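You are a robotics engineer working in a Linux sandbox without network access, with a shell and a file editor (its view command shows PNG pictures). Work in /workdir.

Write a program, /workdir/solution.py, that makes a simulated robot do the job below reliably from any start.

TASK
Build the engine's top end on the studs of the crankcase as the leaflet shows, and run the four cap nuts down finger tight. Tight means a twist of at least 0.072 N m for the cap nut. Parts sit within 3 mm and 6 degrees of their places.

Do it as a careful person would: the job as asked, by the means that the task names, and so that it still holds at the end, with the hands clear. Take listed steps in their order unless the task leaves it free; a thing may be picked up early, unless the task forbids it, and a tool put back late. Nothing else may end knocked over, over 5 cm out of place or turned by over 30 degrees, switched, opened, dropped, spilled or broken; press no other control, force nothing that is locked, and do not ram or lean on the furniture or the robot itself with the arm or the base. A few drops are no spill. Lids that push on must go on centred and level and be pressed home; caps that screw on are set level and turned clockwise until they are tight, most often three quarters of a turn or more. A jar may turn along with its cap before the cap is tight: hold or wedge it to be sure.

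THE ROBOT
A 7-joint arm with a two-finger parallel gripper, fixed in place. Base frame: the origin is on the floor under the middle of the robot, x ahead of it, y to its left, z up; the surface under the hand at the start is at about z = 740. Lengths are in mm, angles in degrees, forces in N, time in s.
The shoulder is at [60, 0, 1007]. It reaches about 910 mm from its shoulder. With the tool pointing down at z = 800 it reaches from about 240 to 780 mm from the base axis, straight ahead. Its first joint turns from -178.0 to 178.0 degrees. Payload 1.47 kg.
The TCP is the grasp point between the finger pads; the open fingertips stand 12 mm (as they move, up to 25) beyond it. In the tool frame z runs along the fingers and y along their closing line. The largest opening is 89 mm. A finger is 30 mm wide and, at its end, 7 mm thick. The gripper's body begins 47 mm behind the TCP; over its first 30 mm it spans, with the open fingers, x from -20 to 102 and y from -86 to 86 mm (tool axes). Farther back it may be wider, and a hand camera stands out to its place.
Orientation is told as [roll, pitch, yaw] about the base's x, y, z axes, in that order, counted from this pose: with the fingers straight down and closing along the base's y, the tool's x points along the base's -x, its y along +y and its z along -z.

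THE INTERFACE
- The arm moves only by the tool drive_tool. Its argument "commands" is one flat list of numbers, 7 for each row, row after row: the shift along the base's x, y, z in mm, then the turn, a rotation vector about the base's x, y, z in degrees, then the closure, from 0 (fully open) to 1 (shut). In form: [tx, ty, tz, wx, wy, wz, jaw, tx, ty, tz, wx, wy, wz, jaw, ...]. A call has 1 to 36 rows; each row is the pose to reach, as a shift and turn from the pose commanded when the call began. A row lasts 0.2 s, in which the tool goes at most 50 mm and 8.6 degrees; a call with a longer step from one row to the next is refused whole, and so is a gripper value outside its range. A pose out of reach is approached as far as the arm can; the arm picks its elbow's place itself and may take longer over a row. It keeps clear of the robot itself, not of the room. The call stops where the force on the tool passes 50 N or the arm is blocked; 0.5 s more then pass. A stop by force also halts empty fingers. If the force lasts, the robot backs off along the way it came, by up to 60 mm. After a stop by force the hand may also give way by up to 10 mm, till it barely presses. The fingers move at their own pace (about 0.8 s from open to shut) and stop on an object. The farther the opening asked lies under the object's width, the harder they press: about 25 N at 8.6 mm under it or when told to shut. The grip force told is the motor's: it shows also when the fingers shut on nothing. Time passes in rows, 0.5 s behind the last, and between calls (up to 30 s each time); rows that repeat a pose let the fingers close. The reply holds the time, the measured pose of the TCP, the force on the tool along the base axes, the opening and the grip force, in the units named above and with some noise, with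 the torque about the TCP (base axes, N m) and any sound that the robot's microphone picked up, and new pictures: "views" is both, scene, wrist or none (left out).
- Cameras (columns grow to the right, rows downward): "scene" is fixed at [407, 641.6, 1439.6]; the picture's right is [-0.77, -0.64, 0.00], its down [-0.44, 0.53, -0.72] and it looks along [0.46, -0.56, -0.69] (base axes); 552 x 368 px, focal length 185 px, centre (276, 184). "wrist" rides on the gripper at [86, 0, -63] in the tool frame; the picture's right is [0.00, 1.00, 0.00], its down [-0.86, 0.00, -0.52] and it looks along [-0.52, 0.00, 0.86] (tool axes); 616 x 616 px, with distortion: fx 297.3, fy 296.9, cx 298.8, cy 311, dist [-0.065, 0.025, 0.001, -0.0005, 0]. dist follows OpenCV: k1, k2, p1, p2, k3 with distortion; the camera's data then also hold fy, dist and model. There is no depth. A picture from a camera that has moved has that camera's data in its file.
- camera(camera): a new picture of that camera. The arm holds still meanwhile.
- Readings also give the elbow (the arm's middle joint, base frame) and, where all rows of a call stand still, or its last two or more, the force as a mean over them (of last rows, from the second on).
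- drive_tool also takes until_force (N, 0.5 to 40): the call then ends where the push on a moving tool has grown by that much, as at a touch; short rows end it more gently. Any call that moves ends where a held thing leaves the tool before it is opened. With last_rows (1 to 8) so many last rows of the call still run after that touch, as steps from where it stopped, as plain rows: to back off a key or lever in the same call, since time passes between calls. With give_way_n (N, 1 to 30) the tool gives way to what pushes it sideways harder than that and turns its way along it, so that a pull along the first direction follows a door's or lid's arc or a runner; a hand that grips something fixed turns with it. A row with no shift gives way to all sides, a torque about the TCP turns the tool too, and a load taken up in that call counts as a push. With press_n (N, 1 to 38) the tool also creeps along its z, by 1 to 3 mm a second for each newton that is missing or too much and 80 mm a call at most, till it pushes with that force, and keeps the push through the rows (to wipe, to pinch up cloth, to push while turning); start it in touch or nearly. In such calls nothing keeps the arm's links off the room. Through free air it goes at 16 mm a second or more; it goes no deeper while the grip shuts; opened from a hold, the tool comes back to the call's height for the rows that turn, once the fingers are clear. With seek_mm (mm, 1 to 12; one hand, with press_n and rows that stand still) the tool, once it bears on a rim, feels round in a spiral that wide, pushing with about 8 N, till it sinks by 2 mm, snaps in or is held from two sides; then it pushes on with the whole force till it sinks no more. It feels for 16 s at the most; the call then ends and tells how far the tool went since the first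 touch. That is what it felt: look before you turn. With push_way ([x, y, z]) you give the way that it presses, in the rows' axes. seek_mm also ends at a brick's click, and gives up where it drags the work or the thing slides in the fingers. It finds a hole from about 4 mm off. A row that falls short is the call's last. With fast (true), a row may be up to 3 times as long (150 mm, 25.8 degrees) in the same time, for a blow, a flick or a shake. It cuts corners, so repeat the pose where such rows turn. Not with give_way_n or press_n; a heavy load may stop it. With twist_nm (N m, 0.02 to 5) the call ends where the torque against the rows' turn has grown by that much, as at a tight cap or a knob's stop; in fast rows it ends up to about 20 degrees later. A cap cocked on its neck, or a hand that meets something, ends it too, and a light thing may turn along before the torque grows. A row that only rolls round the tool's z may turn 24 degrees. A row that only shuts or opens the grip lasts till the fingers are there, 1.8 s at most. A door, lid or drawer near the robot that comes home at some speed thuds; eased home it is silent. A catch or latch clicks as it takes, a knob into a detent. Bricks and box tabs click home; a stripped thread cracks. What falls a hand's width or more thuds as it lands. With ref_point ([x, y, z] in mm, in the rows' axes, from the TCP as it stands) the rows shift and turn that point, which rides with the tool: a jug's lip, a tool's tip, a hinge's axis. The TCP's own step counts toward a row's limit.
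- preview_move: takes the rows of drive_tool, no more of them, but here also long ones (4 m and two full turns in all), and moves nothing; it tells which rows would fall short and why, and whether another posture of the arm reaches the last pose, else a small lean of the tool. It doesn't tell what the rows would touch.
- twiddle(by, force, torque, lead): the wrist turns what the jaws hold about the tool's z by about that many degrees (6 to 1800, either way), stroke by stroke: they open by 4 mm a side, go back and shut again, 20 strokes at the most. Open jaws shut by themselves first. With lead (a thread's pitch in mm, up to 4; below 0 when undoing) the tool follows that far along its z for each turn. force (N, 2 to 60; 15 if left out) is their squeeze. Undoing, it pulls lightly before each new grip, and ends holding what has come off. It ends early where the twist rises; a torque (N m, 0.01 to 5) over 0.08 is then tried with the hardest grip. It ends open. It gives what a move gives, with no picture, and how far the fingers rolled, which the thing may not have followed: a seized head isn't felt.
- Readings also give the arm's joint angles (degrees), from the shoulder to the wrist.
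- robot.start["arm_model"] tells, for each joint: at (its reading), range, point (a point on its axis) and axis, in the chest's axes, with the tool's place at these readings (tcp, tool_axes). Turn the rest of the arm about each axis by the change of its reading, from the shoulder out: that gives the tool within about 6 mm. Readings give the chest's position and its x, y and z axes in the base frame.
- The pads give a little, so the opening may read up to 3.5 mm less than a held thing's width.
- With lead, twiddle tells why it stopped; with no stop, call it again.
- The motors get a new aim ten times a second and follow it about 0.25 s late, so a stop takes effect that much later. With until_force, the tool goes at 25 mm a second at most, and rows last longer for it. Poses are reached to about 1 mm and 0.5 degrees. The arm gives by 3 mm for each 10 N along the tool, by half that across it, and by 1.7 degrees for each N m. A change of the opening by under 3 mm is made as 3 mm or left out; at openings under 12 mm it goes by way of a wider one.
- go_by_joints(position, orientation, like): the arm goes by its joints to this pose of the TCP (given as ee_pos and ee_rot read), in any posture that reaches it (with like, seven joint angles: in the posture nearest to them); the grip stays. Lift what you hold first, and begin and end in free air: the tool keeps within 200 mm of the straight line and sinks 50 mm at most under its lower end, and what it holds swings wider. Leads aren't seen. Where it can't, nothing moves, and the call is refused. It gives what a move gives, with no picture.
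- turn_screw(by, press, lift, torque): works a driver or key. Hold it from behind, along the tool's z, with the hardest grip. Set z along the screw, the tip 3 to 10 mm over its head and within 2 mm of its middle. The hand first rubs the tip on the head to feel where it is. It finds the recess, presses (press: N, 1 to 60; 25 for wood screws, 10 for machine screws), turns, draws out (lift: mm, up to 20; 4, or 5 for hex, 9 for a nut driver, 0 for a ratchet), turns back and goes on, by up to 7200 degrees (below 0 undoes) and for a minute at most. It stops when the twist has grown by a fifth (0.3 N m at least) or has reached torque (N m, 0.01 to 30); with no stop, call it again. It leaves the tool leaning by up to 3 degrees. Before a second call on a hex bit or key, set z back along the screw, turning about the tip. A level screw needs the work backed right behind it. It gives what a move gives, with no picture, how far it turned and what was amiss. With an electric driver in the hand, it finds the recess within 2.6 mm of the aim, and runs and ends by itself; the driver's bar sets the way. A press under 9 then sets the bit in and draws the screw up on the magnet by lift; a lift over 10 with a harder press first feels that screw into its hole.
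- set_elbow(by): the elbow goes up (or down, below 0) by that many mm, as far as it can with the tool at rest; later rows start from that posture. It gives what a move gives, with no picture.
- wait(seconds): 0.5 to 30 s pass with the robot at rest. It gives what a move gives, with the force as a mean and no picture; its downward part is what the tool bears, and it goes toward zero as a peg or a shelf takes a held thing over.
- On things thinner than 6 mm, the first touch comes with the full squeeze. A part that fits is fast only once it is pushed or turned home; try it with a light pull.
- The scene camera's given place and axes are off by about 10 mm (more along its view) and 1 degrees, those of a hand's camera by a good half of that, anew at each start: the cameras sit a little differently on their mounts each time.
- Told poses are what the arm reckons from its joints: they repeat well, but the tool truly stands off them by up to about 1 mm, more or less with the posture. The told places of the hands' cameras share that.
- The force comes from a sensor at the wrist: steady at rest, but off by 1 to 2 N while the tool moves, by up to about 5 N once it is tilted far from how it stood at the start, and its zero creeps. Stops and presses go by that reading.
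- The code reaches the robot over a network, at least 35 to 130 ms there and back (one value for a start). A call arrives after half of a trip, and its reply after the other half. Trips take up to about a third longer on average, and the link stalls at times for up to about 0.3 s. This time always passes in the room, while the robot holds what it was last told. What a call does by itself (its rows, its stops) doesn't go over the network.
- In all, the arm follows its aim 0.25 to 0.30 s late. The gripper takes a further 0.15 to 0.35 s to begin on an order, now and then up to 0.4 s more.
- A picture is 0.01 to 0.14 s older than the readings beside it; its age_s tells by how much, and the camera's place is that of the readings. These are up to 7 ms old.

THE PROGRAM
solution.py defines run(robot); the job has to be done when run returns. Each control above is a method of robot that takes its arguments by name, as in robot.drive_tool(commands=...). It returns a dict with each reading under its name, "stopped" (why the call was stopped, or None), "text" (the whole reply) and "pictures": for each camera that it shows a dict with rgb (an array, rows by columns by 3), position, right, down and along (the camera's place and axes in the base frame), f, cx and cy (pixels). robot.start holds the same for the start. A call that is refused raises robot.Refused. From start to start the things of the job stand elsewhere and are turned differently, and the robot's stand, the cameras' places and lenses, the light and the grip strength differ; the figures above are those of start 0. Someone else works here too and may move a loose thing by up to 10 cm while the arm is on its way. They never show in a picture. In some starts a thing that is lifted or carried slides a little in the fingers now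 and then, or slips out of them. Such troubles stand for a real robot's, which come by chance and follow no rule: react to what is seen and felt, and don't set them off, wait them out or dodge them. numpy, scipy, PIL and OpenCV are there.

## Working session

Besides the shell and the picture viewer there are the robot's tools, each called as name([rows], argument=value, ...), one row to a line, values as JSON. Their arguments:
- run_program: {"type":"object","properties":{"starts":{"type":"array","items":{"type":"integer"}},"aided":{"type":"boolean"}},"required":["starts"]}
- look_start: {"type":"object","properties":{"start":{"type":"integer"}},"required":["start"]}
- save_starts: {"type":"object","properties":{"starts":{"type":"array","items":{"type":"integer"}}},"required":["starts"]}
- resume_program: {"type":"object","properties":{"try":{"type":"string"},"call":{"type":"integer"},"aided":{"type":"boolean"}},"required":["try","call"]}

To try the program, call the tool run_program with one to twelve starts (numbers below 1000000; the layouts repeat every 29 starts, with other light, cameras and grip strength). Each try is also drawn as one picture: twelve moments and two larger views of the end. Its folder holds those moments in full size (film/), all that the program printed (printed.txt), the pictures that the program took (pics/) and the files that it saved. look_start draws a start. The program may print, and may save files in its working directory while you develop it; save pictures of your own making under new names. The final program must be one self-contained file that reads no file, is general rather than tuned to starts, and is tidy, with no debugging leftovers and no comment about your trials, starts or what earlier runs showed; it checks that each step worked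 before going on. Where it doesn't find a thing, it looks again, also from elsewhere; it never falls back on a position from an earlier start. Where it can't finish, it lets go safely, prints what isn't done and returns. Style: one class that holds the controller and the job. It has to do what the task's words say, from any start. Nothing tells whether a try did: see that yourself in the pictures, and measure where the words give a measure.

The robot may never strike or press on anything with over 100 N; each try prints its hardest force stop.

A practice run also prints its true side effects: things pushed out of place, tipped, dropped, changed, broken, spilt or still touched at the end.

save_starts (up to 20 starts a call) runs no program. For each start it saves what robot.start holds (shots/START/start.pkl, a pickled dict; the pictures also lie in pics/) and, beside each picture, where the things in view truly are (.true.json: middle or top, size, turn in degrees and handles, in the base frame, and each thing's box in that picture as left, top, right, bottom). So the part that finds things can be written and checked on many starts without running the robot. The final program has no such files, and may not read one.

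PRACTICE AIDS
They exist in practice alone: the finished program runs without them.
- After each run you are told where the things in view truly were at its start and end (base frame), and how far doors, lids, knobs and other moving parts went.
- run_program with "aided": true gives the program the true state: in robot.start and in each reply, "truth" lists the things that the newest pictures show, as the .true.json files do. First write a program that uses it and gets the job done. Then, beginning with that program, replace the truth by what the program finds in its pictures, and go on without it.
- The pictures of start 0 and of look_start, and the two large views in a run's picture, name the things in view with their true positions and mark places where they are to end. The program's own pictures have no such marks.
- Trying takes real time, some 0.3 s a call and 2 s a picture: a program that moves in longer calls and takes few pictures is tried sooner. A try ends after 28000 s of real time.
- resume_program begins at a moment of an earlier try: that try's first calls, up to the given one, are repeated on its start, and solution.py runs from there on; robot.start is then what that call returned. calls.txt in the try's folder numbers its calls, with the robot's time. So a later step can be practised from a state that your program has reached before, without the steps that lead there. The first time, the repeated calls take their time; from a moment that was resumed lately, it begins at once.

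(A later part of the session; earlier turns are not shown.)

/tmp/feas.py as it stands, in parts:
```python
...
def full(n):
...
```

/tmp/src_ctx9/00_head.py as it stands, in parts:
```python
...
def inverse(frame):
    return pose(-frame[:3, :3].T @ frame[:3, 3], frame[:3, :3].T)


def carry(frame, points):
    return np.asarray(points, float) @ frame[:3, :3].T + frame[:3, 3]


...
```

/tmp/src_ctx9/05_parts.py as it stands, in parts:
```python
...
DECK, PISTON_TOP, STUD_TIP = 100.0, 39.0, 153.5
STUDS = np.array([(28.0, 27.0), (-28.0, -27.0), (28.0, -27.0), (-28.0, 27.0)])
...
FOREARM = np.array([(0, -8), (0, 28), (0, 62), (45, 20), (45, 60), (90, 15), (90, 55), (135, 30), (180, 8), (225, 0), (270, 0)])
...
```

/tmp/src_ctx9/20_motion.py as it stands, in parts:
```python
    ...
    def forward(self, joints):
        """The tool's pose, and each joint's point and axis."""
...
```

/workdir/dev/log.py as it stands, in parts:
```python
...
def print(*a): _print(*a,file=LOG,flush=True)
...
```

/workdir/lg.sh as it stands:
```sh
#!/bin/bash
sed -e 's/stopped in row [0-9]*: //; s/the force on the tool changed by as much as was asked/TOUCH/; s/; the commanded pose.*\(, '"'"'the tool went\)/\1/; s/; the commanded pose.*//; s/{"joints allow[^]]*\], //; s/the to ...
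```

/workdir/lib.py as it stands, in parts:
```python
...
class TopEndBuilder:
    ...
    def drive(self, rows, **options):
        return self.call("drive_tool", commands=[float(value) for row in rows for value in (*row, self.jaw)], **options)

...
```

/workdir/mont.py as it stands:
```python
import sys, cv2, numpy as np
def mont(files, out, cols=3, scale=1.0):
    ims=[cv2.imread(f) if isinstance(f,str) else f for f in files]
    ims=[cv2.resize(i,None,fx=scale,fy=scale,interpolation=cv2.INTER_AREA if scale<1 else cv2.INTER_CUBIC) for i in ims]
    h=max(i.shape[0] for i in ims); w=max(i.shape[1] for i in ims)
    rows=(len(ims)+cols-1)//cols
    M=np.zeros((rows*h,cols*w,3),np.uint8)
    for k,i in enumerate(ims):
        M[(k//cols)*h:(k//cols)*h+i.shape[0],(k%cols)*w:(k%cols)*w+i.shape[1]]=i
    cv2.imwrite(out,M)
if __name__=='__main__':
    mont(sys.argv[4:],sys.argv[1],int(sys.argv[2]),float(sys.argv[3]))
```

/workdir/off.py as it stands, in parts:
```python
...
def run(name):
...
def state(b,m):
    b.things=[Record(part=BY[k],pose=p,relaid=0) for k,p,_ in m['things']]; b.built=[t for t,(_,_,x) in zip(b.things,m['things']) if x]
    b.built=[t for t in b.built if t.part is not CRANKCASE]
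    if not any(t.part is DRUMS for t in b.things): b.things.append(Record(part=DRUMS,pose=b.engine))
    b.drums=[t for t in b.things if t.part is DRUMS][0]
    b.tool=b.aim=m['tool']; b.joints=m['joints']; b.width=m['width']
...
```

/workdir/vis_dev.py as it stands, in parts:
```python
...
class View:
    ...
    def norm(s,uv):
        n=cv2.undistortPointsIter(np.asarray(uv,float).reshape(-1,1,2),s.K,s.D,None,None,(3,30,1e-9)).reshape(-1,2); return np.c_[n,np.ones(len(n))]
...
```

```bash
cd /workdir && grep -n "" runs/042_start106/moves.txt | tail -52 | cut -c1-260 | sed -e "s/drive_tool/dt/; s/'views': 'wrist'/v/" | awk 'NR<12 || NR>36'; ls runs/042_start106/film
```

```text
343:stopped in row 2: the arm was blocked; the commanded pose is now the measured one
344:314 dt 10 {} t 644.8 [466.0, 704.1, 787.2] [0.2, 24.3, -120.4] F [-0.2, -0.6, 0.0] w 22.8 0.1 q [62.1, 73.5, -5.3, 39.0, 5.9, 43.3, -1.3]
345:t: 644.8
346:ee_pos: [466.0, 704.1, 787.2]
347:ee_rot: [0.2, 24.3, -120.4]
348:wrist_force: [-0.2, -0.6, 0.0]
349:ft_torque: [0.09, -0.05, 0.01]
350:gripper_width: 22.8
351:gripper_force: 0.1
352:joint angles: [62.1, 73.5, -5.3, 39.0, 5.9, 43.3, -1.3]
353:elbow: [203.0, 259.0, 1040.1]
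379:334 dt 21 {} t 691.6 [386.0, 565.1, 1048.4] [0.0, 21.1, -50.4] F [-0.6, -0.9, 0.3] w 22.8 0.0 q [55.5, 33.2, -4.6, 61.4, 23.4, 81.5, -80.5]
380:335 dt 1 {} t 692.6 [385.7, 565.1, 1021.6] [-0.1, 21.2, -50.5] F [-0.8, -0.6, 0.1] w 22.8 0.1 q [55.7, 32.3, -4.3, 67.1, 23.5, 77.0, -81.9]
381:336 dt 1 {v} t 693.5 [385.8, 565.0, 1022.1] [0.0, 21.1, -50.5] F [-0.66, -0.81, 0.11] w 22.8 0.1 q [55.7, 32.2, -4.3, 67.1, 23.5, 77.0, -81.9]
382:337 dt 22 {} t 698.8 [518.7, 442.2, 1020.4] [2.0, 19.5, 160.9] F [0.0, -0.1, -0.5] w 22.8 0.1 q [79.7, 34.6, -43.7, 73.3, 5.3, 72.5, 61.3]
383:338 dt 1 {} t 699.6 [524.5, 437.4, 1022.2] [0.2, 21.2, 154.2] F [-0.3, 0.3, -0.4] w 22.8 0.1 q [80.5, 35.2, -45.4, 73.3, 4.8, 72.3, 67.3]
384:339 go_by_joints 0 {'position': [524.2471252950625, 437.34439816551, 1022.1525748705383], 'orientation': [0.0, 21.200000000000017, 154.1514284056159], 'like': [50.45003850661749, 28.323139425260024, -0.011571772050778183, 73.11240989436689, -21.38059459561
385:340 dt 1 {v} t 702.3 [524.6, 437.6, 1022.2] [0.1, 21.2, 154.1] F [-0.14, 0.39, -0.24] w 22.8 0.1 q [50.7, 28.5, -0.4, 72.8, -21.2, 74.5, 81.2]
386:341 dt 22 {} t 707.6 [340.5, 259.0, 1022.2] [0.3, 21.3, -68.3] F [-0.6, -0.7, 0.1] w 22.8 0.1 q [35.1, -22.9, -3.5, 133.2, 21.4, 66.9, -87.8]
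387:342 dt 1 {v} t 708.5 [340.6, 259.1, 1022.2] [0.1, 21.3, -68.4] F [-0.61, -0.72, 0.2] w 22.8 0.1 q [35.1, -22.8, -3.4, 133.1, 21.3, 67.0, -87.6]
388:343 dt 16 {} t 730.1 [436.3, 656.1, 1021.1] [0.2, 21.0, -98.2] F [-0.5, -0.4, -0.4] w 22.8 0.1 q [56.0, 50.4, 4.7, 40.4, 4.6, 69.9, -24.2]
389:344 dt 6 {} t 732.1 [451.9, 682.2, 872.0] [0.2, 21.1, -98.2] F [-0.5, -0.5, 0.0] w 22.8 0.0 q [55.8, 61.5, 5.5, 45.2, 4.3, 54.1, -26.1]
390:345 dt 1 {v} t 733.0 [451.8, 682.2, 872.1] [0.2, 21.1, -98.2] F [-0.55, -0.54, 0.1] w 22.8 0.1 q [55.9, 61.5, 5.4, 45.2, 4.3, 54.1, -26.1]
391:346 dt 13 {} t 736.8 [438.2, 591.7, 871.0] [-0.1, 61.1, -98.5] F [-0.6, -1.4, 0.3] w 22.8 0.1 q [2.9, 65.2, 71.9, 107.0, 42.4, -19.0, -103.2]
392:347 dt 1 {v} t 737.8 [438.1, 591.8, 871.0] [-0.1, 61.1, -98.5] F [-0.8, -1.13, 0.17] w 22.8 0.2 q [2.9, 65.1, 71.9, 107.0, 42.4, -18.8, -103.1]
393:348 dt 1 {} t 740.1 [438.1, 591.8, 871.0] [-0.2, 61.1, -98.5] F [-0.76, -1.09, 0.12] w 22.8 0.1 q [2.9, 65.1, 71.9, 107.0, 42.4, -18.8, -103.1]
394:349 dt 2 {} t 741.2 [438.1, 591.8, 871.0] [-0.2, 61.1, -98.5] F [-0.75, -1.09, 0.15] w 22.8 0.1 q [2.9, 65.1, 71.9, 107.0, 42.4, -18.8, -103.1]
00_0s.png
01_25s.png
02_51s.png
03_92s.png
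04_150s.png
05_188s.png
06_234s.png
07_291s.png
08_361s.png
09_497s.png
10_616s.png
11_741s.png
```

View /workdir/runs/042_start106/film.png

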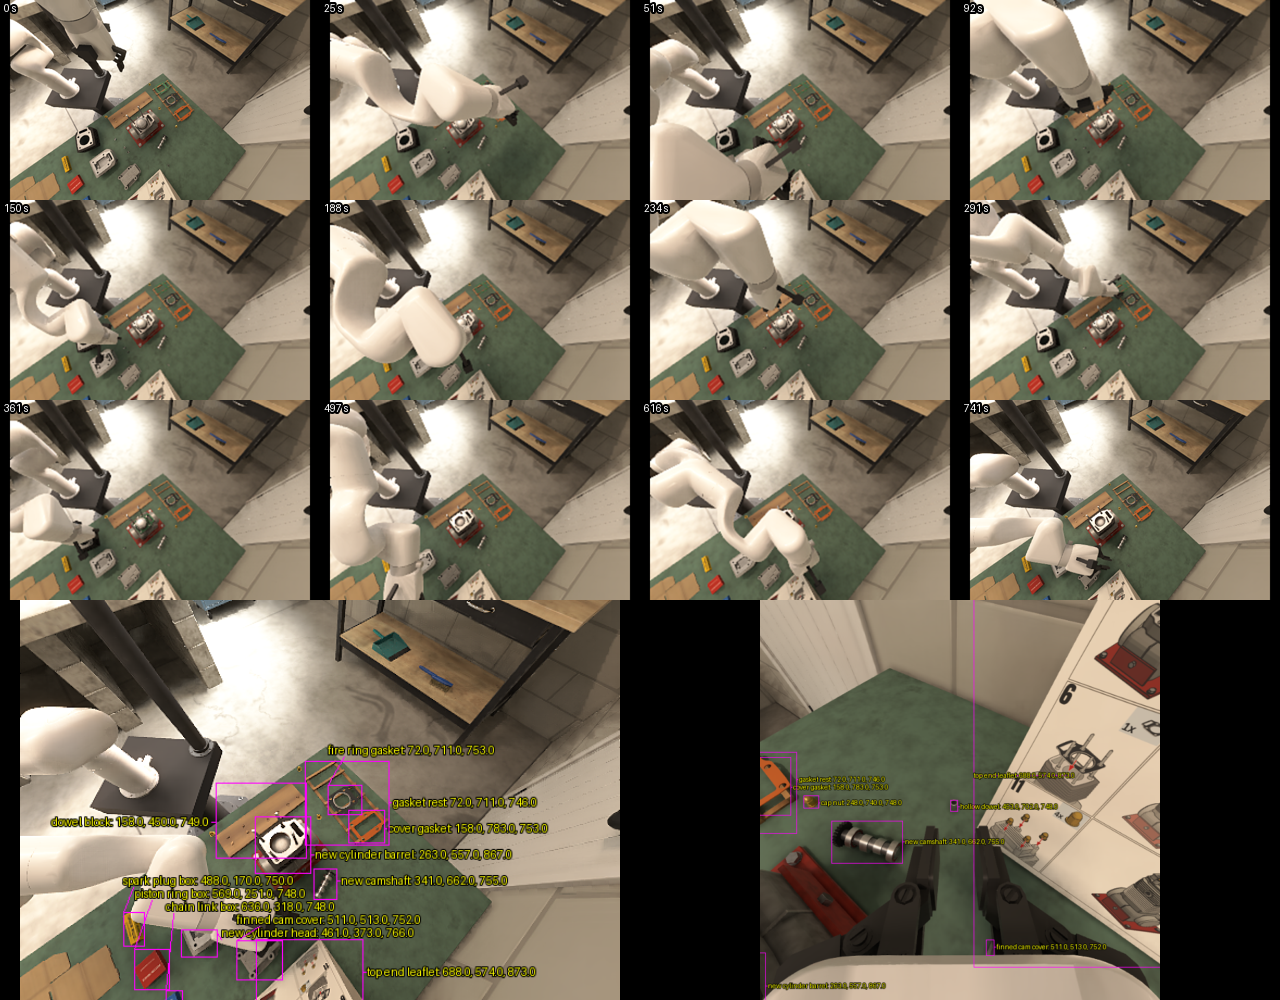

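```bash
cd /workdir && grep -E "^(30[5-9]|31[0-6]) " runs/042_start106/moves.txt | cut -c1-220; grep -A14 -E "^314 " runs/042_start106/moves.txt | tail -5; sed -n 60,100p off.py; for s in 105; do ./lg.sh runs/042_start$s/log.txt | grep -B8 -A12 -m1 "no clear way" | cut -c1-140; done
```

```text
305 drive_tool 2 {} t 631.3 [452.4, 701.0, 869.8] [-0.1, 24.0, -119.9] F [-0.2, -0.4, 0.4] w 22.8 0.0 q [63.4, 62.5, -6.1, 45.6, 6.4, 48.2, -1.6]
306 drive_tool 3 {'until_force': 7} t 635.7 [452.2, 701.4, 795.7] [-0.1, 23.9, -119.9] F [-0.3, -0.4, 0.0] w 22.8 0.1 q [63.3, 68.3, -5.4, 47.2, 6.3, 40.8, -1.7]
307 drive_tool 1 {} t 636.6 [452.3, 701.2, 795.5] [-0.1, 23.9, -119.9] F [-0.3, -0.35, -0.01] w 22.8 0.0 q [63.3, 68.3, -5.4, 47.3, 6.3, 40.8, -1.7]
308 drive_tool 1 {} t 637.5 [452.3, 701.3, 795.6] [-0.1, 23.9, -119.9] F [0.0, -0.3, 0.0] w 22.8 0.1 q [63.3, 68.3, -5.4, 47.3, 6.3, 40.8, -1.7]
309 drive_tool 1 {} t 638.4 [452.6, 700.0, 795.0] [0.0, 23.9, -120.0] F [-0.2, -0.4, 0.1] w 22.8 0.0 q [63.3, 67.7, -5.4, 48.3, 6.4, 40.2, -1.7]
310 drive_tool 1 {} t 639.2 [452.6, 699.7, 794.8] [0.0, 23.8, -120.1] F [-0.3, -0.6, 0.1] w 22.8 0.1 q [63.3, 67.8, -5.4, 48.1, 6.3, 40.4, -1.6]
311 drive_tool 1 {'views': 'wrist'} t 640.1 [452.6, 699.7, 794.8] [0.0, 23.8, -120.1] F [-0.32, -0.31, -0.11] w 22.8 0.1 q [63.3, 67.8, -5.5, 48.1, 6.3, 40.4, -1.6]
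312 drive_tool 5 {'until_force': 6} t 641.8 [453.7, 701.3, 780.3] [0.1, 24.3, -120.2] F [-0.4, -0.3, 0.0] w 22.8 0.1 q [63.3, 69.6, -5.5, 47.4, 6.2, 38.9, -1.2]
313 drive_tool 4 {} t 642.9 [454.7, 700.8, 783.8] [0.2, 24.4, -120.3] F [-0.4, -0.2, -0.2] w 22.8 0.0 q [63.3, 69.1, -5.6, 47.9, 6.1, 38.8, -1.1]
314 drive_tool 10 {} t 644.8 [466.0, 704.1, 787.2] [0.2, 24.3, -120.4] F [-0.2, -0.6, 0.0] w 22.8 0.1 q [62.1, 73.5, -5.3, 39.0, 5.9, 43.3, -1.3]
315 drive_tool 4 {} t 646.4 [466.3, 704.2, 811.9] [0.2, 24.4, -120.4] F [-0.1, -0.3, -0.1] w 22.8 0.0 q [62.1, 71.0, -5.3, 39.7, 5.7, 45.1, -1.2]
316 drive_tool 3 {} t 647.8 [465.5, 704.1, 887.6] [0.2, 24.4, -120.4] F [-0.3, -0.7, -0.1] w 22.8 0.1 q [61.8, 67.3, -5.2, 34.0, 5.0, 54.4, -0.7]
joints allow a turn about the tool's z of: [180.0, -180.0]
the wrist leant on something, up to 38 N
chest position: [0.0, -0.2, 1006.9]
chest axes: [[1.0, 0.0, 0.0], [0.0, 1.0, 0.0], [0.0, 0.0, 1.0]]
stops so far: 3
    return carry(t.pose,(-off,0,-t.part.height/2))
def compare(b,t,TR):
    c=truecentre(b,t); T=[q for q in TR if PARTS.get(q['name']) is t.part]
    if not T: return None,None
    q=min(T,key=lambda q:np.linalg.norm(q['centre']-c)); return c-q['centre'],q
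BY={p.name:p for p in list(PARTS.values())+[CRANKCASE,DRUMS]}
def run(name):
    d=sorted(glob.glob('/workdir/runs/%s'%name))[-1]
    D=pickle.load(open(d+'/meta.pk','rb'))
    class R: start=D['start']; Refused=RuntimeError
    b=TopEndBuilder(R); b.mount,b.told_axes,b.area,b.engine=D['mount'],D['told_axes'],D['area'],D['engine']; b.M=D['meta']; b.dir=d
    for m,f in zip(b.M,sorted(glob.glob(d+'/pics/*_wrist.png'),key=lambda f:int(f.split('/')[-1].split('_')[0]))[1:]): m['file']=f
    b.ground,b.bench_top=pickle.load(open(d+'/ground.pk','rb'))
    b.balance_colours([getview(b,m) for m in b.M[:12]])
    return b
def getview(b,m):
    f=m['file']
    v=mkview(b,np.ascontiguousarray(cv2.imread(f)[:,:,::-1]),lens=m['lens'],dist=m['dist'],told=m['told'],tool=m['tool'],width=m['width']); v.n=m['n']; return v
def state(b,m):
    b.things=[Record(part=BY[k],pose=p,relaid=0) for k,p,_ in m['things']]; b.built=[t for t,(_,_,x) in zip(b.things,m['things']) if x]
    b.built=[t for t in b.built if t.part is not CRANKCASE]
    if not any(t.part is DRUMS for t in b.things): b.things.append(Record(part=DRUMS,pose=b.engine))
    b.drums=[t for t in b.things if t.part is DRUMS][0]
    b.tool=b.aim=m['tool']; b.joints=m['joints']; b.width=m['width']
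def crop(b,v,P,half=40,size=300):
    c=b.project(v,np.asarray(P,float)); st=v.lens[0,0]/carry(inverse(v.eye),P)[2]*2*half/size
    px=c+st*(np.moveaxis(np.mgrid[:size,:size][::-1],0,-1)-size/2)
    im=b.sample(v.rgb,px,cv2.INTER_CUBIC).copy()
    def dots(Q,col=(255,0,255)):
        for p in (b.project(v,Q)-c)/st+size/2: cv2.circle(im,tuple(np.round(p*16).astype(int).tolist()),10,col,-1,cv2.LINE_AA,4)
    return im,dots
 346   lowered to -0.6 [ 0.  -0.2  0.6]
 359   fitted 0.49 [0. 0. 0.] tilt 0.0
 359   examined True e [ 0.2 -0.7  0. ] tilt 3/0
 359 == dowel #166 real 529
 380   locate dowel [240, -122, 0] r683 moved 0.3 e [-0.5 -0.6  0.2] tilt 0/2
 380   take dowel lean -50 roll 0 open 23 cost 5.7 seat 
 398   confirm 0.85 [-0.   0.3  0. ] e [-0.5 -0.6  0.2] tilt 0/2
 405   held w9.9
there is no clear way for the arm; trying again
there is no clear way for the arm; trying again
there is no clear way for the arm; trying again
there is no clear way for the arm; trying again
there is no clear way for the arm; trying again
 440   parked dowel [-108, -156, 13] r408
 494 stock bk0.97 rk0.72 bl1.00 hd0.95 cr0.97 bt0.89 ft0.90 ct0.95 ct0.69 ct0.89 ct0.88 ct0.88 ct0.84 dl0.67 dl0.55 dl0.60
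 526   locate dowel [77, -199, 0] r505 moved 0.2 e [ 0.4 -0.3 -0. ] tilt 0/1
 526   take dowel lean -0 roll 0 open 23 cost 6.7 seat 
 538   confirm 0.83 [-0.2  0.1 -0.2] e [ 0.4 -0.3 -0. ] tilt 0/1
 547   held w9.9
 552   inspect [0. 0. 0.] [0. 0. 0.] e [-0.1 -0.4 -0.3] tilt 2/0
 562   lowered to -0.6 [0.  0.2 0.6]
```

```bash
cd /workdir && ./lg.sh runs/042_start98/log.txt | grep -v -E "inspect|fitted|held w|lowered" | cut -c1-130 | awk '/== cap nut/{f=1} f' | head -120
```

```text
1356 == cap nut #697 real 1434
1370   locate cap nut [207, 40, 0] r540 moved 1.1 e [ 1.7  0.7 -0.2] tilt 0/0
1370   take cap nut lean -0 roll 0 open 26 cost 0.0 seat 
1384   confirm 0.95 [-1.  -0.5  0. ] e [ 1.7  0.7 -0.2] tilt 0/0
      #736 twidd z1011.6 F[-0.3, -0.3, -0.4] w19.2 the twist at the wrist rose to the torque asked for {'fingers rolled': 1.0, 'st
1574   tight at -1.3
1586   examined True e [0.5 0.3 0.2] tilt 0/0
1586 == cap nut #745 real 1734
1607   locate cap nut [-248, -166, 1] r342 moved 1.2 e [-0.1  0.5 -1.5] tilt 0/0
1607   take cap nut lean 24 roll 0 open 26 cost 10.3 PARK 
1620   confirm 0.56 [ 2.  -2.5 -2.8] e [-0.1  0.5 -1.5] tilt 0/0
      #774 drive z772.7 F[-0.4, -0.4, 0.1] w12.0 TOUCH
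1657   parked cap nut [196, -116, 0] r401
1665   locate cap nut [195, -116, 0] r400 moved 0.7 e [ 0.7  0.  -0.2] tilt 0/0
1665   take cap nut lean -0 roll 0 open 26 cost 0.1 seat 
1681   confirm 0.95 [-1.8 -0.2  0. ] e [ 0.7  0.  -0.2] tilt 0/0
      #812 drive z1018.0 F[-0.5, -0.8, 0.2] w12.0 TOUCH
      #819 twidd z1011.6 F[-0.5, -0.1, -0.4] w19.6 the twist at the wrist rose to the torque asked for {'fingers rolled': 680.0, '
1867   tight at -1.3
1879   examined True e [1.3 0.7 0.2] tilt 0/0
1879 == cap nut #828 real 2126
1899   locate cap nut [42, -95, 1] r354 moved 10.3 e [ 0.3  0.8 -1. ] tilt 0/0
1899   take cap nut lean 30 roll 0 open 26 cost 12.3 PARK 
1914   swing refused
1922   confirm 0.65 [ 6.  -2.  -2.2] e [ 0.3  0.8 -1. ] tilt 0/0
the cap nut has been moved; trying again
1991 stock bk0.97 rk0.71 ct0.77
2016   locate cap nut [42, -95, 1] r353 moved 1.2 e [ 0.5  1.2 -1. ] tilt 0/0
2016   take cap nut lean -40 roll 0 open 20 cost 14.5 PARK 
2027   swing refused
2037   confirm 0.81 [ 0.8 -0.8 -0.8] e [ 0.5  1.2 -1. ] tilt 0/0
there is no clear way for the arm; trying again
there is no clear way for the arm; trying again
there is no clear way for the arm; trying again
there is no clear way for the arm; trying again
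      #915 drive z908.4 F[-0.5, -0.4, -1.0] w0.0 the held thing left the tool
2083   swing refused
2109 stock bk0.87 rk0.80 ct0.73
the cap nut has left the fingers; trying again
2174 stock bk0.98 rk0.80 ct0.71
2206   examined None e [ 0.5 54.3  0.2] tilt 0/0
2228   locate cap nut [110, -99, 1] r372 moved 9.9 e [ 0.9  0.4 -1.5] tilt 0/0
2228   take cap nut lean -0 roll 0 open 20 cost 10.5 PARK 
2240   confirm 0.75 [ 2.2 -0.5 -3. ] e [ 0.9  0.4 -1.5] tilt 0/0
2264   parked cap nut [196, -100, 0] r414
2271   locate cap nut [196, -99, 0] r414 moved 0.8 e [ 1.  -0.4 -0.5] tilt 0/0
2271   take cap nut lean -0 roll 0 open 26 cost 0.0 seat 
2284   confirm 0.95 [-1.2  0.2 -0.2] e [ 1.  -0.4 -0.5] tilt 0/0
      #1037 drive z1019.4 F[0.0, -0.7, -0.3] w12.0 TOUCH
      #1047 twidd z1012.6 F[0.0, -0.5, -0.5] w19.2 the twist at the wrist rose to the torque asked for {'fingers rolled': 10.0, 's
2472   tight at -0.3
2485   examined True e [ 1.1 -0.1  0.2] tilt 0/0
2485 == cap nut #1056 real 2612
no cap nut is in sight; trying again
2522   swing refused
2545 stock bk0.91 rk0.79
no cap nut is in sight; trying again
2612 stock bk0.97 rk0.82
no cap nut is in sight; trying again
2648   swing refused
2669 stock bk0.85 rk0.88 ct0.88
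2669   take cap nut lean -0 roll 0 open 26 cost 0.1 seat 
the fingers did not get the cap nut; trying again
2731   swing refused
2764 stock bk0.97 rk0.78
2797   examined None e [  1.3 -53.3   0.2] tilt 0/0
no cap nut is in sight; trying again
2850 stock bk0.89 rk0.76
no cap nut is in sight; trying again
2925 stock bk0.94 rk0.75
no cap nut is in sight; trying again
2986 stock bk0.94 rk0.79 ct0.61
2986   take cap nut lean -0 roll 0 open 28 cost 15.5 PARK 
the fingers did not get the cap nut; trying again
3074 stock bk0.89 rk0.79 ct0.72
the cap nut is not where it was seen; trying again
      #1336 go_by z1037.4 F[-0.5, -0.3, 0.2] w28.9 the arm was blocked (forearm on the robot's body)
      #1338 drive z1037.3 F[-0.6, -0.4, 0.1] w28.9 the arm was blocked (arm near the robot's body)
the arm was stopped on its way: the arm was blocked (arm near the robot's body)
      #1339 drive z1037.3 F[-0.3, 0.1, 0.2] w28.9 the arm was blocked (arm near the robot's body)
the arm was stopped on its way: the arm was blocked (arm near the robot's body)
      #1340 drive z1037.0 F[-0.4, -0.2, 0.2] w28.9 the arm was blocked (arm near the robot's body)
the arm was stopped on its way: the arm was blocked (arm near the robot's body)
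      #1341 drive z1037.3 F[-0.5, -0.4, 0.3] w28.9 the arm was blocked (arm near the robot's body)
the arm was stopped on its way: the arm was blocked (arm near the robot's body)
3171   swing refused
3194 stock bk0.94 rk0.77
no cap nut is in sight; trying again
real 3081 cpu 280 MB 398
```

```bash
cd /workdir && grep -h "leant" runs/04*/moves.txt | sort | uniq -c; cat > /tmp/b1.py <<'EOF'
import sys; sys.path.insert(0,'/workdir')
from off import *
np.set_printoptions(precision=0,suppress=True,linewidth=200)
b=run('042_start106'); m=[m for m in b.M if m['n']==311][0]; state(b,m)
for q in ([63.3, 69.6, -5.5, 47.4, 6.2, 38.9, -1.2],[63.3, 69.1, -5.6, 47.9, 6.1, 38.8, -1.1],[62.1, 73.5, -5.3, 39.0, 5.9, 43.3, -1.3],[63.3, 67.8, -5.5, 48.1, 6.3, 40.4, -1.6]):
    q=np.array(q); T,P,A=b.forward(q); I=inverse(b.engine)
    print('tool',T[:3,3],'wrist in engine',carry(I,P[5]),'elbow',carry(I,P[3]),'axis6',(I[:3,:3]@A[5]).round(2))
    hub=carry(T,[(0,0,z) for z in (-175,-210,-245,-280)]); balls=np.vstack([hub,(hub[1]+P[5])/2,P[5]-FOREARM@A[4:6]])
    tips=carry(b.engine,np.c_[STUDS,np.full(4,STUD_TIP)])
    d=np.linalg.norm(balls[:,None]-tips,axis=-1); print(d.min(1))
    rel=tips-P[5]; print('tips rel: along5,axis6,third',np.c_[-rel@A[4],-rel@A[5],rel@np.cross(A[4],A[5])].tolist().__repr__()[:0],np.c_[-rel@A[4],-rel@A[5],rel@np.cross(A[4],A[5])].ravel())
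    print('area',carry(inverse(b.area),P[5]),carry(inverse(b.area),hub[-1]))
print([ (t['name'],t['centre'],t.get('size'),t.get('yaw')) for t in m['truth'] if 'leaf' in t['name']], m['file'])
EOF
python3 /tmp/b1.py
```

```text
      1 the forearm leant on something, up to 26 N
      1 the wrist leant on something, up to 16 N
      1 the wrist leant on something, up to 19 N
      1 the wrist leant on something, up to 38 N
tool [454. 701. 781.] wrist in engine [ 67.  71. 134.] elbow [ 156. -258.  220.] axis6 [-1. -0.  0.]
[150. 129. 115. 110.  92.  56.  85. 117.  69. 109.  79. 116. 106. 120. 154. 196.]
tips rel: along5,axis6,third  [  38.  -48.    2.   73. -116.  -16.   85.  -61.  -22.   26. -103.    7.]
area [ 72.  67. 234.] [ 62. 122. 296.]
tool [455. 700. 784.] wrist in engine [ 68.  70. 137.] elbow [ 156. -258.  223.] axis6 [-1. -0.  0.]
[149. 129. 115. 111.  91.  55.  85. 117.  70. 109.  81. 117. 108. 121. 156. 198.]
tips rel: along5,axis6,third  [  37.  -49.   -0.   72. -116.  -18.   84.  -62.  -24.   25. -103.    5.]
area [ 73.  67. 237.] [ 63. 121. 299.]
tool [466. 704. 788.] wrist in engine [ 73.  81. 141.] elbow [ 161. -254.  200.] axis6 [-1. -0.  0.]
[159. 140. 127. 123. 102.  65.  95. 126.  76. 116.  85. 120. 110. 119. 151. 192.]
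tips rel: along5,axis6,third  [  44.  -56.   -5.   80. -123.  -21.   92.  -68.  -25.   32. -110.   -0.]
area [ 78.  77. 241.] [ 68. 132. 303.]
tool [453. 699. 795.] wrist in engine [ 68.  71. 150.] elbow [ 156. -260.  229.] axis6 [-1. -0.  0.]
[146. 127. 117. 117.  90.  53.  84. 116.  71. 110.  85. 120. 113. 128. 163. 204.]
tips rel: along5,axis6,third  [  31.  -49.  -12.   66. -116.  -30.   78.  -61.  -35.   19. -103.   -7.]
area [ 72.  67. 250.] [ 63. 122. 311.]
[('top end leaflet', [688.0, 574.0, 873.0], [420.0, 193.0, 265.0], -46.0)] /workdir/runs/042_start106/pics/355_wrist.png
```

View /workdir/runs/042_start106/film/10_616s.png

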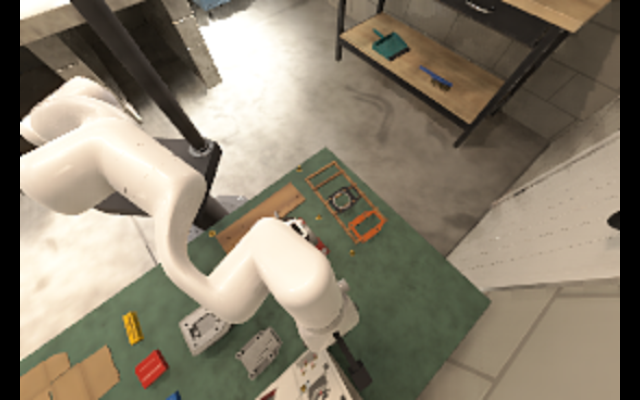

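```bash
cd /workdir && for f in $(grep -l "leant" runs/0*/moves.txt); do echo $f; awk '/^[0-9]+ (drive|go_by|twid)/{last=$0} /leant/{print "   " substr(last,1,60) " ... " substr(last,length(last)-130); print "   " $0}' $f; done | cut -c1-230; grep -E "^(89[5-9]|90[0-9]|91[0-6]) " runs/042_start98/moves.txt | sed -e "s/drive_tool/dt/; s/{'position.*}/GBJ/" | cut -c1-190
```

```text
runs/031_start0/moves.txt
   75 drive_tool 4 {} t 103.2 [635.8, 164.2, 816.5] [15.6, 0.6, ...  {} t 103.2 [635.8, 164.2, 816.5] [15.6, 0.6, -109.8] F [-0.3, 0.0, -0.2] w 0.0 19.7 q [37.3, 29.6, -20.8, 110.0, 1.3, 29.6, -51.0]
   the wrist leant on something, up to 22 N
   78 drive_tool 22 {'until_force': 2} t 108.0 [645.2, 169.1, 8 ... ': 2} t 108.0 [645.2, 169.1, 820.4] [17.2, 2.3, -109.6] F [0.4, 0.3, 0.4] w 0.0 20.2 q [36.9, 29.9, -20.3, 109.7, 1.5, 27.1, -50.8]
   the wrist leant on something, up to 58 N
runs/042_start106/moves.txt
   312 drive_tool 5 {'until_force': 6} t 641.8 [453.7, 701.3, 7 ... e': 6} t 641.8 [453.7, 701.3, 780.3] [0.1, 24.3, -120.2] F [-0.4, -0.3, 0.0] w 22.8 0.1 q [63.3, 69.6, -5.5, 47.4, 6.2, 38.9, -1.2]
   the wrist leant on something, up to 19 N
   313 drive_tool 4 {} t 642.9 [454.7, 700.8, 783.8] [0.2, 24.4 ...  4 {} t 642.9 [454.7, 700.8, 783.8] [0.2, 24.4, -120.3] F [-0.4, -0.2, -0.2] w 22.8 0.0 q [63.3, 69.1, -5.6, 47.9, 6.1, 38.8, -1.1]
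   the wrist leant on something, up to 16 N
   314 drive_tool 10 {} t 644.8 [466.0, 704.1, 787.2] [0.2, 24. ...  10 {} t 644.8 [466.0, 704.1, 787.2] [0.2, 24.3, -120.4] F [-0.2, -0.6, 0.0] w 22.8 0.1 q [62.1, 73.5, -5.3, 39.0, 5.9, 43.3, -1.3]
   the wrist leant on something, up to 38 N
runs/042_start98/moves.txt
   1336 go_by_joints 0 {'position': [284.23372686917884, -157.6 ... ]} t 3131.7 [204.7, -146.2, 1037.4] [19.0, 8.2, 68.8] F [-0.5, -0.3, 0.2] w 28.9 0.0 q [-72.3, -47.8, 27.9, 139.2, 3.3, 97.1, 57.7]
   the forearm leant on something, up to 26 N
895 dt 5 {} t 2026.7 [238.3, -299.2, 924.9] [-0.1, 40.3, 149.8] F [-1.1, -0.5, -0.8] w 19.6 0.0 q [-23.1, -60.8, -64.2, 169.8, -54.9, 25.4, -6.6]
897 dt 1 {} t 2027.7 [239.2, -298.3, 899.2] [0.1, 39.7, 150.1] F [-1.1, -0.6, -1.3] w 19.6 0.1 q [-22.0, -53.8, -69.1, 170.8, -59.1, 17.9, -5.8]
898 dt 4 {'until_force': 7} t 2032.5 [239.1, -299.0, 799.3] [-0.1, 39.7, 149.9] F [-1.1, -0.5, -0.8] w 19.6 0.1 q [26.4, -20.4, -118.2, 172.2, -44.1, -26.3, -22.4]
899 dt 1 {} t 2033.3 [239.1, -298.9, 799.1] [0.0, 39.7, 150.0] F [-1.03, -0.54, -0.69] w 19.6 0.1 q [26.5, -20.3, -118.3, 172.2, -43.9, -26.4, -22.6]
900 dt 1 {} t 2034.2 [239.1, -299.0, 799.1] [0.0, 39.7, 150.0] F [-0.9, -0.6, -0.7] w 19.6 0.0 q [26.5, -20.3, -118.3, 172.2, -43.9, -26.4, -22.6]
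901 dt 1 {} t 2035.1 [239.1, -298.9, 799.1] [0.0, 39.7, 150.0] F [-1.1, -0.6, -0.6] w 19.6 0.2 q [26.5, -20.3, -118.3, 172.2, -43.9, -26.4, -22.6]
902 dt 1 {} t 2035.9 [238.0, -298.9, 800.2] [0.2, 40.4, 150.1] F [-0.7, -0.4, -1.1] w 19.6 0.1 q [26.5, -20.8, -119.0, 172.5, -44.0, -27.2, -23.5]
903 dt 1 {'views': 'wrist'} t 2036.7 [237.9, -298.8, 800.1] [0.2, 40.4, 150.1] F [-0.75, -0.43, -1.04] w 19.6 0.0 q [26.5, -20.7, -119.0, 172.5, -44.0, -27.2, -23.5]
904 dt 6 {'until_force': 6} t 2038.6 [238.4, -298.8, 774.4] [-0.2, 39.9, 150.0] F [-1.0, -0.4, -0.9] w 19.6 0.1 q [40.0, -26.6, -129.9, 172.1, -32.1, -31.3, -35.6]
905 dt 1 {} t 2039.5 [238.3, -298.7, 774.4] [-0.2, 39.8, 150.1] F [-1.09, -0.41, -0.86] w 19.6 0.1 q [40.0, -26.5, -129.9, 172.1, -32.1, -31.2, -35.6]
906 dt 1 {} t 2040.9 [238.3, -298.7, 774.6] [-0.2, 39.9, 150.1] F [-1.15, -0.54, -0.34] w 12.3 27.4 q [40.0, -26.5, -129.9, 172.1, -32.1, -31.3, -35.6]
907 dt 2 {} t 2041.9 [238.3, -298.7, 774.6] [-0.2, 39.9, 150.1] F [-1.08, -0.73, 0.07] w 12.3 27.7 q [40.0, -26.5, -129.9, 172.1, -32.1, -31.3, -35.6]
908 dt 6 {'until_force': 20} t 2043.8 [238.4, -298.7, 799.0] [-0.2, 39.8, 150.1] F [-1.1, 0.0, -1.2] w 12.3 27.8 q [25.3, -21.2, -117.5, 172.3, -43.4, -25.9, -23.9]
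909 dt 5 {'until_force': 20} t 2045.7 [238.3, -298.8, 811.1] [-0.2, 39.8, 150.0] F [-0.8, -0.2, -1.1] w 12.3 28.1 q [17.4, -18.8, -111.4, 171.3, -53.3, -23.9, -14.1]
910 dt 5 {'until_force': 20} t 2047.8 [238.5, -298.5, 823.1] [-0.1, 39.8, 150.1] F [-1.0, -0.2, -1.5] w 12.3 27.7 q [6.8, -19.0, -102.1, 170.3, -61.7, -20.7, -6.1]
911 dt 5 {'until_force': 20} t 2049.9 [238.5, -298.9, 835.4] [-0.2, 39.8, 150.0] F [-0.9, 0.1, -0.8] w 12.3 28.0 q [-3.6, -23.1, -92.9, 169.4, -69.0, -15.0, 0.2]
912 dt 5 {'until_force': 20} t 2052.0 [238.5, -298.9, 847.9] [-0.2, 39.9, 150.1] F [-0.9, -0.2, -1.0] w 12.3 27.7 q [-10.5, -32.0, -86.7, 169.1, -72.7, -5.6, 2.3]
913 dt 4 {} t 2053.5 [238.5, -298.1, 872.5] [-0.1, 39.9, 150.1] F [-1.0, -0.3, -1.0] w 12.3 28.3 q [-17.3, -47.7, -78.7, 170.1, -69.7, 10.5, -0.7]
914 dt 1 {} t 2054.3 [238.3, -298.0, 898.0] [-0.1, 39.8, 150.1] F [-0.8, -0.2, -0.9] w 12.3 28.2 q [-20.6, -56.5, -71.6, 170.3, -63.1, 20.3, -3.7]
915 dt 18 {} t 2056.0 [175.0, -348.1, 908.4] [2.3, 31.2, 123.0] F [-0.5, -0.4, -1.0] w 0.0 22.9 q [-31.4, -45.4, -54.4, 164.8, -62.5, 26.1, 25.1]
916 dt 5 {} t 2058.0 [174.9, -347.9, 1033.7] [2.4, 31.2, 123.2] F [-0.8, -0.3, -1.0] w 0.0 23.0 q [-23.0, -62.3, -40.8, 151.9, -48.2, 55.6, 20.9]
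```

```bash
cd /workdir && awk '/^[0-9]+ (drive|go_by|twid)/' runs/042_start105/moves.txt | awk '{for(i=1;i<=NF;i++) if($i=="t"){t=$(i+1);break}} t>400 && t<442' | sed -e "s/drive_tool/dt/; s/{'position.*}/GBJ/" | cut -c1-190; ./lg.sh runs/042_start105/log.txt | grep -E "ROLL|rubbed|take dowel|locate dowel|parked dowel" | head -14 | cut -c1-140;  ./lg.sh runs/042_start102/log.txt | grep -v -E "inspect|fitted|held w|lowered|confirm" | head -42 | cut -c1-140
```

```text
182 dt 6 {'until_force': 6} t 400.2 [711.6, -166.2, 768.7] [0.1, 50.0, 150.3] F [0.2, -0.7, 0.1] w 23.2 0.1 q [23.9, 57.0, -44.3, 112.8, -14.6, -25.2, 55.9]
183 dt 1 {} t 400.9 [711.5, -166.4, 768.7] [0.1, 50.0, 150.3] F [0.27, -0.71, 0.15] w 23.2 0.0 q [23.9, 57.0, -44.4, 112.8, -14.6, -25.2, 55.9]
184 dt 1 {} t 402.1 [711.5, -166.4, 768.7] [0.1, 50.0, 150.3] F [0.29, -0.72, 0.14] w 9.9 24.1 q [23.9, 57.0, -44.4, 112.8, -14.6, -25.2, 55.9]
185 dt 2 {} t 403.1 [711.5, -166.4, 768.7] [0.1, 50.0, 150.3] F [0.32, -0.69, 0.15] w 9.9 24.1 q [23.9, 57.0, -44.4, 112.8, -14.6, -25.2, 55.9]
186 dt 6 {'until_force': 20} t 404.9 [711.6, -166.7, 793.7] [0.2, 50.0, 150.3] F [0.2, -0.8, -0.1] w 9.9 23.7 q [24.1, 52.6, -44.6, 114.2, -16.3, -23.1, 54.7]
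187 dt 5 {'until_force': 20} t 406.6 [710.9, -166.2, 806.1] [0.1, 50.0, 150.3] F [0.3, -0.8, -0.1] w 9.9 23.5 q [24.3, 50.4, -44.8, 114.9, -17.0, -22.1, 54.0]
188 dt 5 {'until_force': 20} t 408.8 [711.2, -166.3, 817.6] [0.2, 50.0, 150.3] F [0.3, -0.8, -0.1] w 9.9 24.2 q [24.4, 48.3, -44.9, 115.4, -17.7, -20.9, 53.4]
189 dt 5 {'until_force': 20} t 410.9 [711.5, -166.2, 829.9] [0.1, 50.0, 150.3] F [0.2, -0.6, -0.1] w 9.9 23.8 q [24.5, 46.3, -45.0, 115.8, -18.4, -19.7, 52.8]
190 dt 5 {'until_force': 20} t 413.0 [711.6, -166.4, 841.8] [0.1, 50.0, 150.3] F [0.2, -0.7, -0.4] w 9.9 23.8 q [24.6, 44.2, -45.1, 116.1, -19.1, -18.4, 52.2]
191 dt 5 {'until_force': 20} t 415.1 [711.5, -166.2, 854.1] [0.1, 50.0, 150.3] F [0.3, -0.5, 0.0] w 9.9 23.9 q [24.7, 42.1, -45.2, 116.4, -19.7, -17.1, 51.5]
192 dt 5 {} t 417.5 [730.6, -171.5, 878.1] [0.2, 50.0, 150.3] F [0.3, -0.8, 0.0] w 9.9 23.9 q [20.7, 39.6, -41.5, 111.9, -21.5, -11.9, 50.2]
193 dt 8 {} t 420.1 [730.4, -170.2, 1078.5] [0.1, 50.0, 150.3] F [0.3, -0.8, -0.1] w 9.9 23.9 q [16.3, 15.8, -32.6, 103.8, -20.8, 15.6, 35.9]
194 dt 18 {} t 424.3 [463.3, 75.1, 1057.0] [0.9, 48.5, 90.5] F [-0.2, 0.7, 1.1] w 9.9 24.2 q [53.9, 2.8, -20.8, 107.0, -38.3, 99.6, 126.4]
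195 dt 7 {} t 426.2 [463.8, 74.9, 881.6] [0.9, 48.5, 90.4] F [-0.2, 0.5, 1.4] w 9.9 24.2 q [50.1, 15.3, -19.8, 120.9, -36.3, 76.5, 138.7]
196 dt 3 {'until_force': 7} t 429.8 [463.6, 75.2, 807.0] [0.9, 48.4, 90.5] F [-0.3, 0.6, 1.2] w 9.9 23.7 q [48.5, 24.6, -19.0, 122.1, -35.9, 67.1, 143.3]
197 dt 1 {} t 430.6 [463.5, 75.0, 806.8] [0.9, 48.5, 90.5] F [-0.1, 0.46, 1.13] w 9.9 23.6 q [48.5, 24.6, -19.0, 122.1, -35.9, 67.1, 143.3]
198 dt 1 {} t 431.4 [463.5, 75.1, 806.8] [0.9, 48.5, 90.5] F [-0.2, 0.4, 1.2] w 9.9 24.2 q [48.5, 24.6, -19.0, 122.1, -35.9, 67.1, 143.3]
199 dt 1 {} t 432.2 [463.4, 74.9, 808.0] [0.9, 48.4, 90.5] F [-0.2, 0.3, 1.1] w 9.9 24.1 q [48.6, 24.4, -19.0, 122.2, -35.9, 67.2, 143.3]
200 dt 1 {} t 433.0 [463.2, 74.9, 807.3] [1.1, 48.8, 90.3] F [-0.4, 0.4, 1.4] w 9.9 24.3 q [48.5, 24.9, -19.0, 121.7, -35.7, 67.7, 143.3]
201 dt 6 {'until_force': 6} t 434.8 [463.6, 75.0, 782.0] [1.1, 48.7, 90.3] F [0.0, 0.5, 1.3] w 9.9 24.1 q [48.0, 28.4, -18.7, 121.5, -35.5, 64.7, 144.8]
202 dt 1 {} t 435.6 [463.5, 74.9, 782.2] [1.1, 48.7, 90.3] F [-0.08, 0.47, 1.14] w 9.9 23.7 q [48.0, 28.4, -18.7, 121.5, -35.5, 64.7, 144.8]
203 dt 1 {} t 436.8 [463.5, 74.9, 782.2] [1.1, 48.7, 90.3] F [-0.06, 0.48, 1.2] w 19.4 0.1 q [48.0, 28.4, -18.7, 121.5, -35.5, 64.7, 144.8]
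204 dt 2 {} t 437.8 [463.5, 74.9, 782.2] [1.1, 48.7, 90.3] F [-0.05, 0.47, 1.21] w 19.4 0.0 q [48.0, 28.4, -18.7, 121.5, -35.5, 64.7, 144.8]
205 dt 4 {} t 439.2 [463.5, 74.8, 807.3] [1.1, 48.7, 90.3] F [0.0, 0.4, 1.4] w 19.4 0.1 q [48.5, 24.8, -19.0, 121.8, -35.7, 67.6, 143.3]
206 dt 3 {} t 440.4 [463.5, 74.7, 881.9] [1.1, 48.6, 90.4] F [-0.1, 0.4, 1.2] w 19.4 0.1 q [49.7, 15.4, -19.4, 120.7, -36.2, 76.9, 138.7]
 129   locate dowel [-75, 50, 8] r605 moved 0.6 e [ 0.8 -0.2  0.2] tilt 0/1
 129   ROLL [-73.7  46.8 -92.2] [-96.8  50.4 -59.7] 12.0
 158   rubbed [-92.1  50.9 -59.9] -> [-90.7  63.1 -59.9] [-1.8  3.2  1.1]
 177   locate dowel [-73, 56, 8] r611 moved 0.8 e [ 0.2 -0.5  0.1] tilt 0/1
 177   ROLL [-71.1  52.1 -92.1] [-94.1  55.6 -59.6] 7.7
 201   rubbed [-90.8  56.  -59.3] -> [-90.4  63.9 -58.9] [-1.8  3.3  1. ]
 221   locate dowel [-73, 60, 8] r615 moved 0.6 e [-0.  -0.5 -0. ] tilt 0/0
 221   take dowel lean 8 roll -10 open 17 cost 17.7 PARK TUCKED
 272   parked dowel [-104, -148, 13] r417
 299   locate dowel [-104, -148, 12] r418 moved 1.1 e [-0.2  0.2 -0.1] tilt 0/1
 299   take dowel lean -0 roll 0 open 23 cost 6.0 seat 
 380   locate dowel [240, -122, 0] r683 moved 0.3 e [-0.5 -0.6  0.2] tilt 0/2
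 380   take dowel lean -50 roll 0 open 23 cost 5.7 seat 
 440   parked dowel [-108, -156, 13] r408
  88 cal 2909
  88 stock bk0.96 rk0.77 bl0.96 hd0.99 cr0.95 bt0.89 ft0.89 ct0.95 ct0.67 ct0.92 ct0.92 ct0.85 ct0.73 dl0.71 dl0.69 dl0.67 dl0.59
  88 engine [409.9 339.6 840. ] -45.02
  88 shut in cap nut [-115, -27, 0] r482
 127   locate cap nut [-115, -27, 0] r482 moved 0.4 e [ 0.1 -0.2 -0.2] tilt 0/0
 127   take cap nut lean -0 roll 0 open 26 cost 8.2 PARK TUCKED
 166   parked cap nut [-232, -180, 0] r401
 166 shut in cap nut [-224, 120, 8] r657
 179   locate cap nut [-227, 129, 8] r666 moved 9.6 e [-1.6  0.8  1. ] tilt 0/98
 191   locate cover gasket [-239, 137, 13] r678 moved 0.7 e [-0.2  0.3  0.3] tilt 0/0 yaw -0.5
the cover gasket can't be got at; trying again
 248 stock bk0.93 rk0.82 bl0.95 hd0.97 cr0.95 bt0.88 ft0.88 ct0.95 ct0.60 ct0.88 ct0.81 ct0.76 ct0.69 dl0.67 dl0.66 dl0.58
 248 == dowel #104 real 434
 297   locate dowel [-135, -85, 0] r434 moved 0.8 e [0.1 0.1 0.2] tilt 0/1
 297   take dowel lean -0 roll 0 open 23 cost 5.9 seat 
      #142 drive z953.0 F[1.7, -0.6, 0.4] w10.1 TOUCH
 355   examined True e [0.1 0.2 0. ] tilt 4/0
 355 == dowel #153 real 511
 366   locate dowel [112, -59, 0] r438 moved 0.4 e [-0.3  0.1  0.1] tilt 0/0
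 366   take dowel lean -30 roll 0 open 23 cost 6.0 seat 
 433   examined True e [ 0.2 -0.2  0. ] tilt 1/0
 433 == base gasket #197 real 577
 442   locate base gasket [-230, -87, 13] r475 moved 0.5 e [-0.1  0.3  0.4] tilt 0/0 yaw -0.5
 449   locate cap nut [-219, -51, 13] r500 moved 0.8 e [-0.  -0.2  0.5] tilt 0/0
 449   take cap nut lean -0 roll 0 open 26 cost 7.0 PARK 
 493   parked cap nut [-296, -176, 0] r447
 500   locate base gasket [-230, -87, 13] r475 moved 0.2 e [0.1 0.3 0.5] tilt 0/0 yaw -0.4
 500   take base gasket lean 35 roll 0 open 84 cost 3.5 seat 
 560   examined True e [ 0.2 -0.4  0.5] tilt 0/0 yaw 0.0
 560 == barrel #279 real 692
 569   locate barrel [250, -134, 76] r420 moved 0.8 e [-0.1 -0.3 -0.3] tilt 0/0 yaw 0.2
 569   take barrel lean -0 roll 0 open 37 cost 3.6 seat 
 622   examined True e [0.6 0.3 0. ] tilt 0/0 yaw 0.0
 622 == dowel #319 real 747
 635   locate dowel [-58, 196, 0] r689 moved 0.6 e [0.2 0.1 0.1] tilt 0/0
 635   take dowel lean -0 roll 0 open 23 cost 0.7 seat 
      #354 drive z955.5 F[0.6, -0.9, 0.9] w9.8 TOUCH
 688   examined True e [0.1 0.2 0. ] tilt 2/0
 688 == dowel #363 real 803
no dowel is in sight; trying again
 745 stock bk0.96 rk0.81 hd0.97 cr0.94 ft0.91 ct0.95 ct0.61 ct0.91 ct0.89 ct0.89 ct0.72 dl0.41
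 787   locate dowel [-214, 122, 0] r656 moved 2.0 e [139.2 -89.3   8.1] tilt 0/1
```

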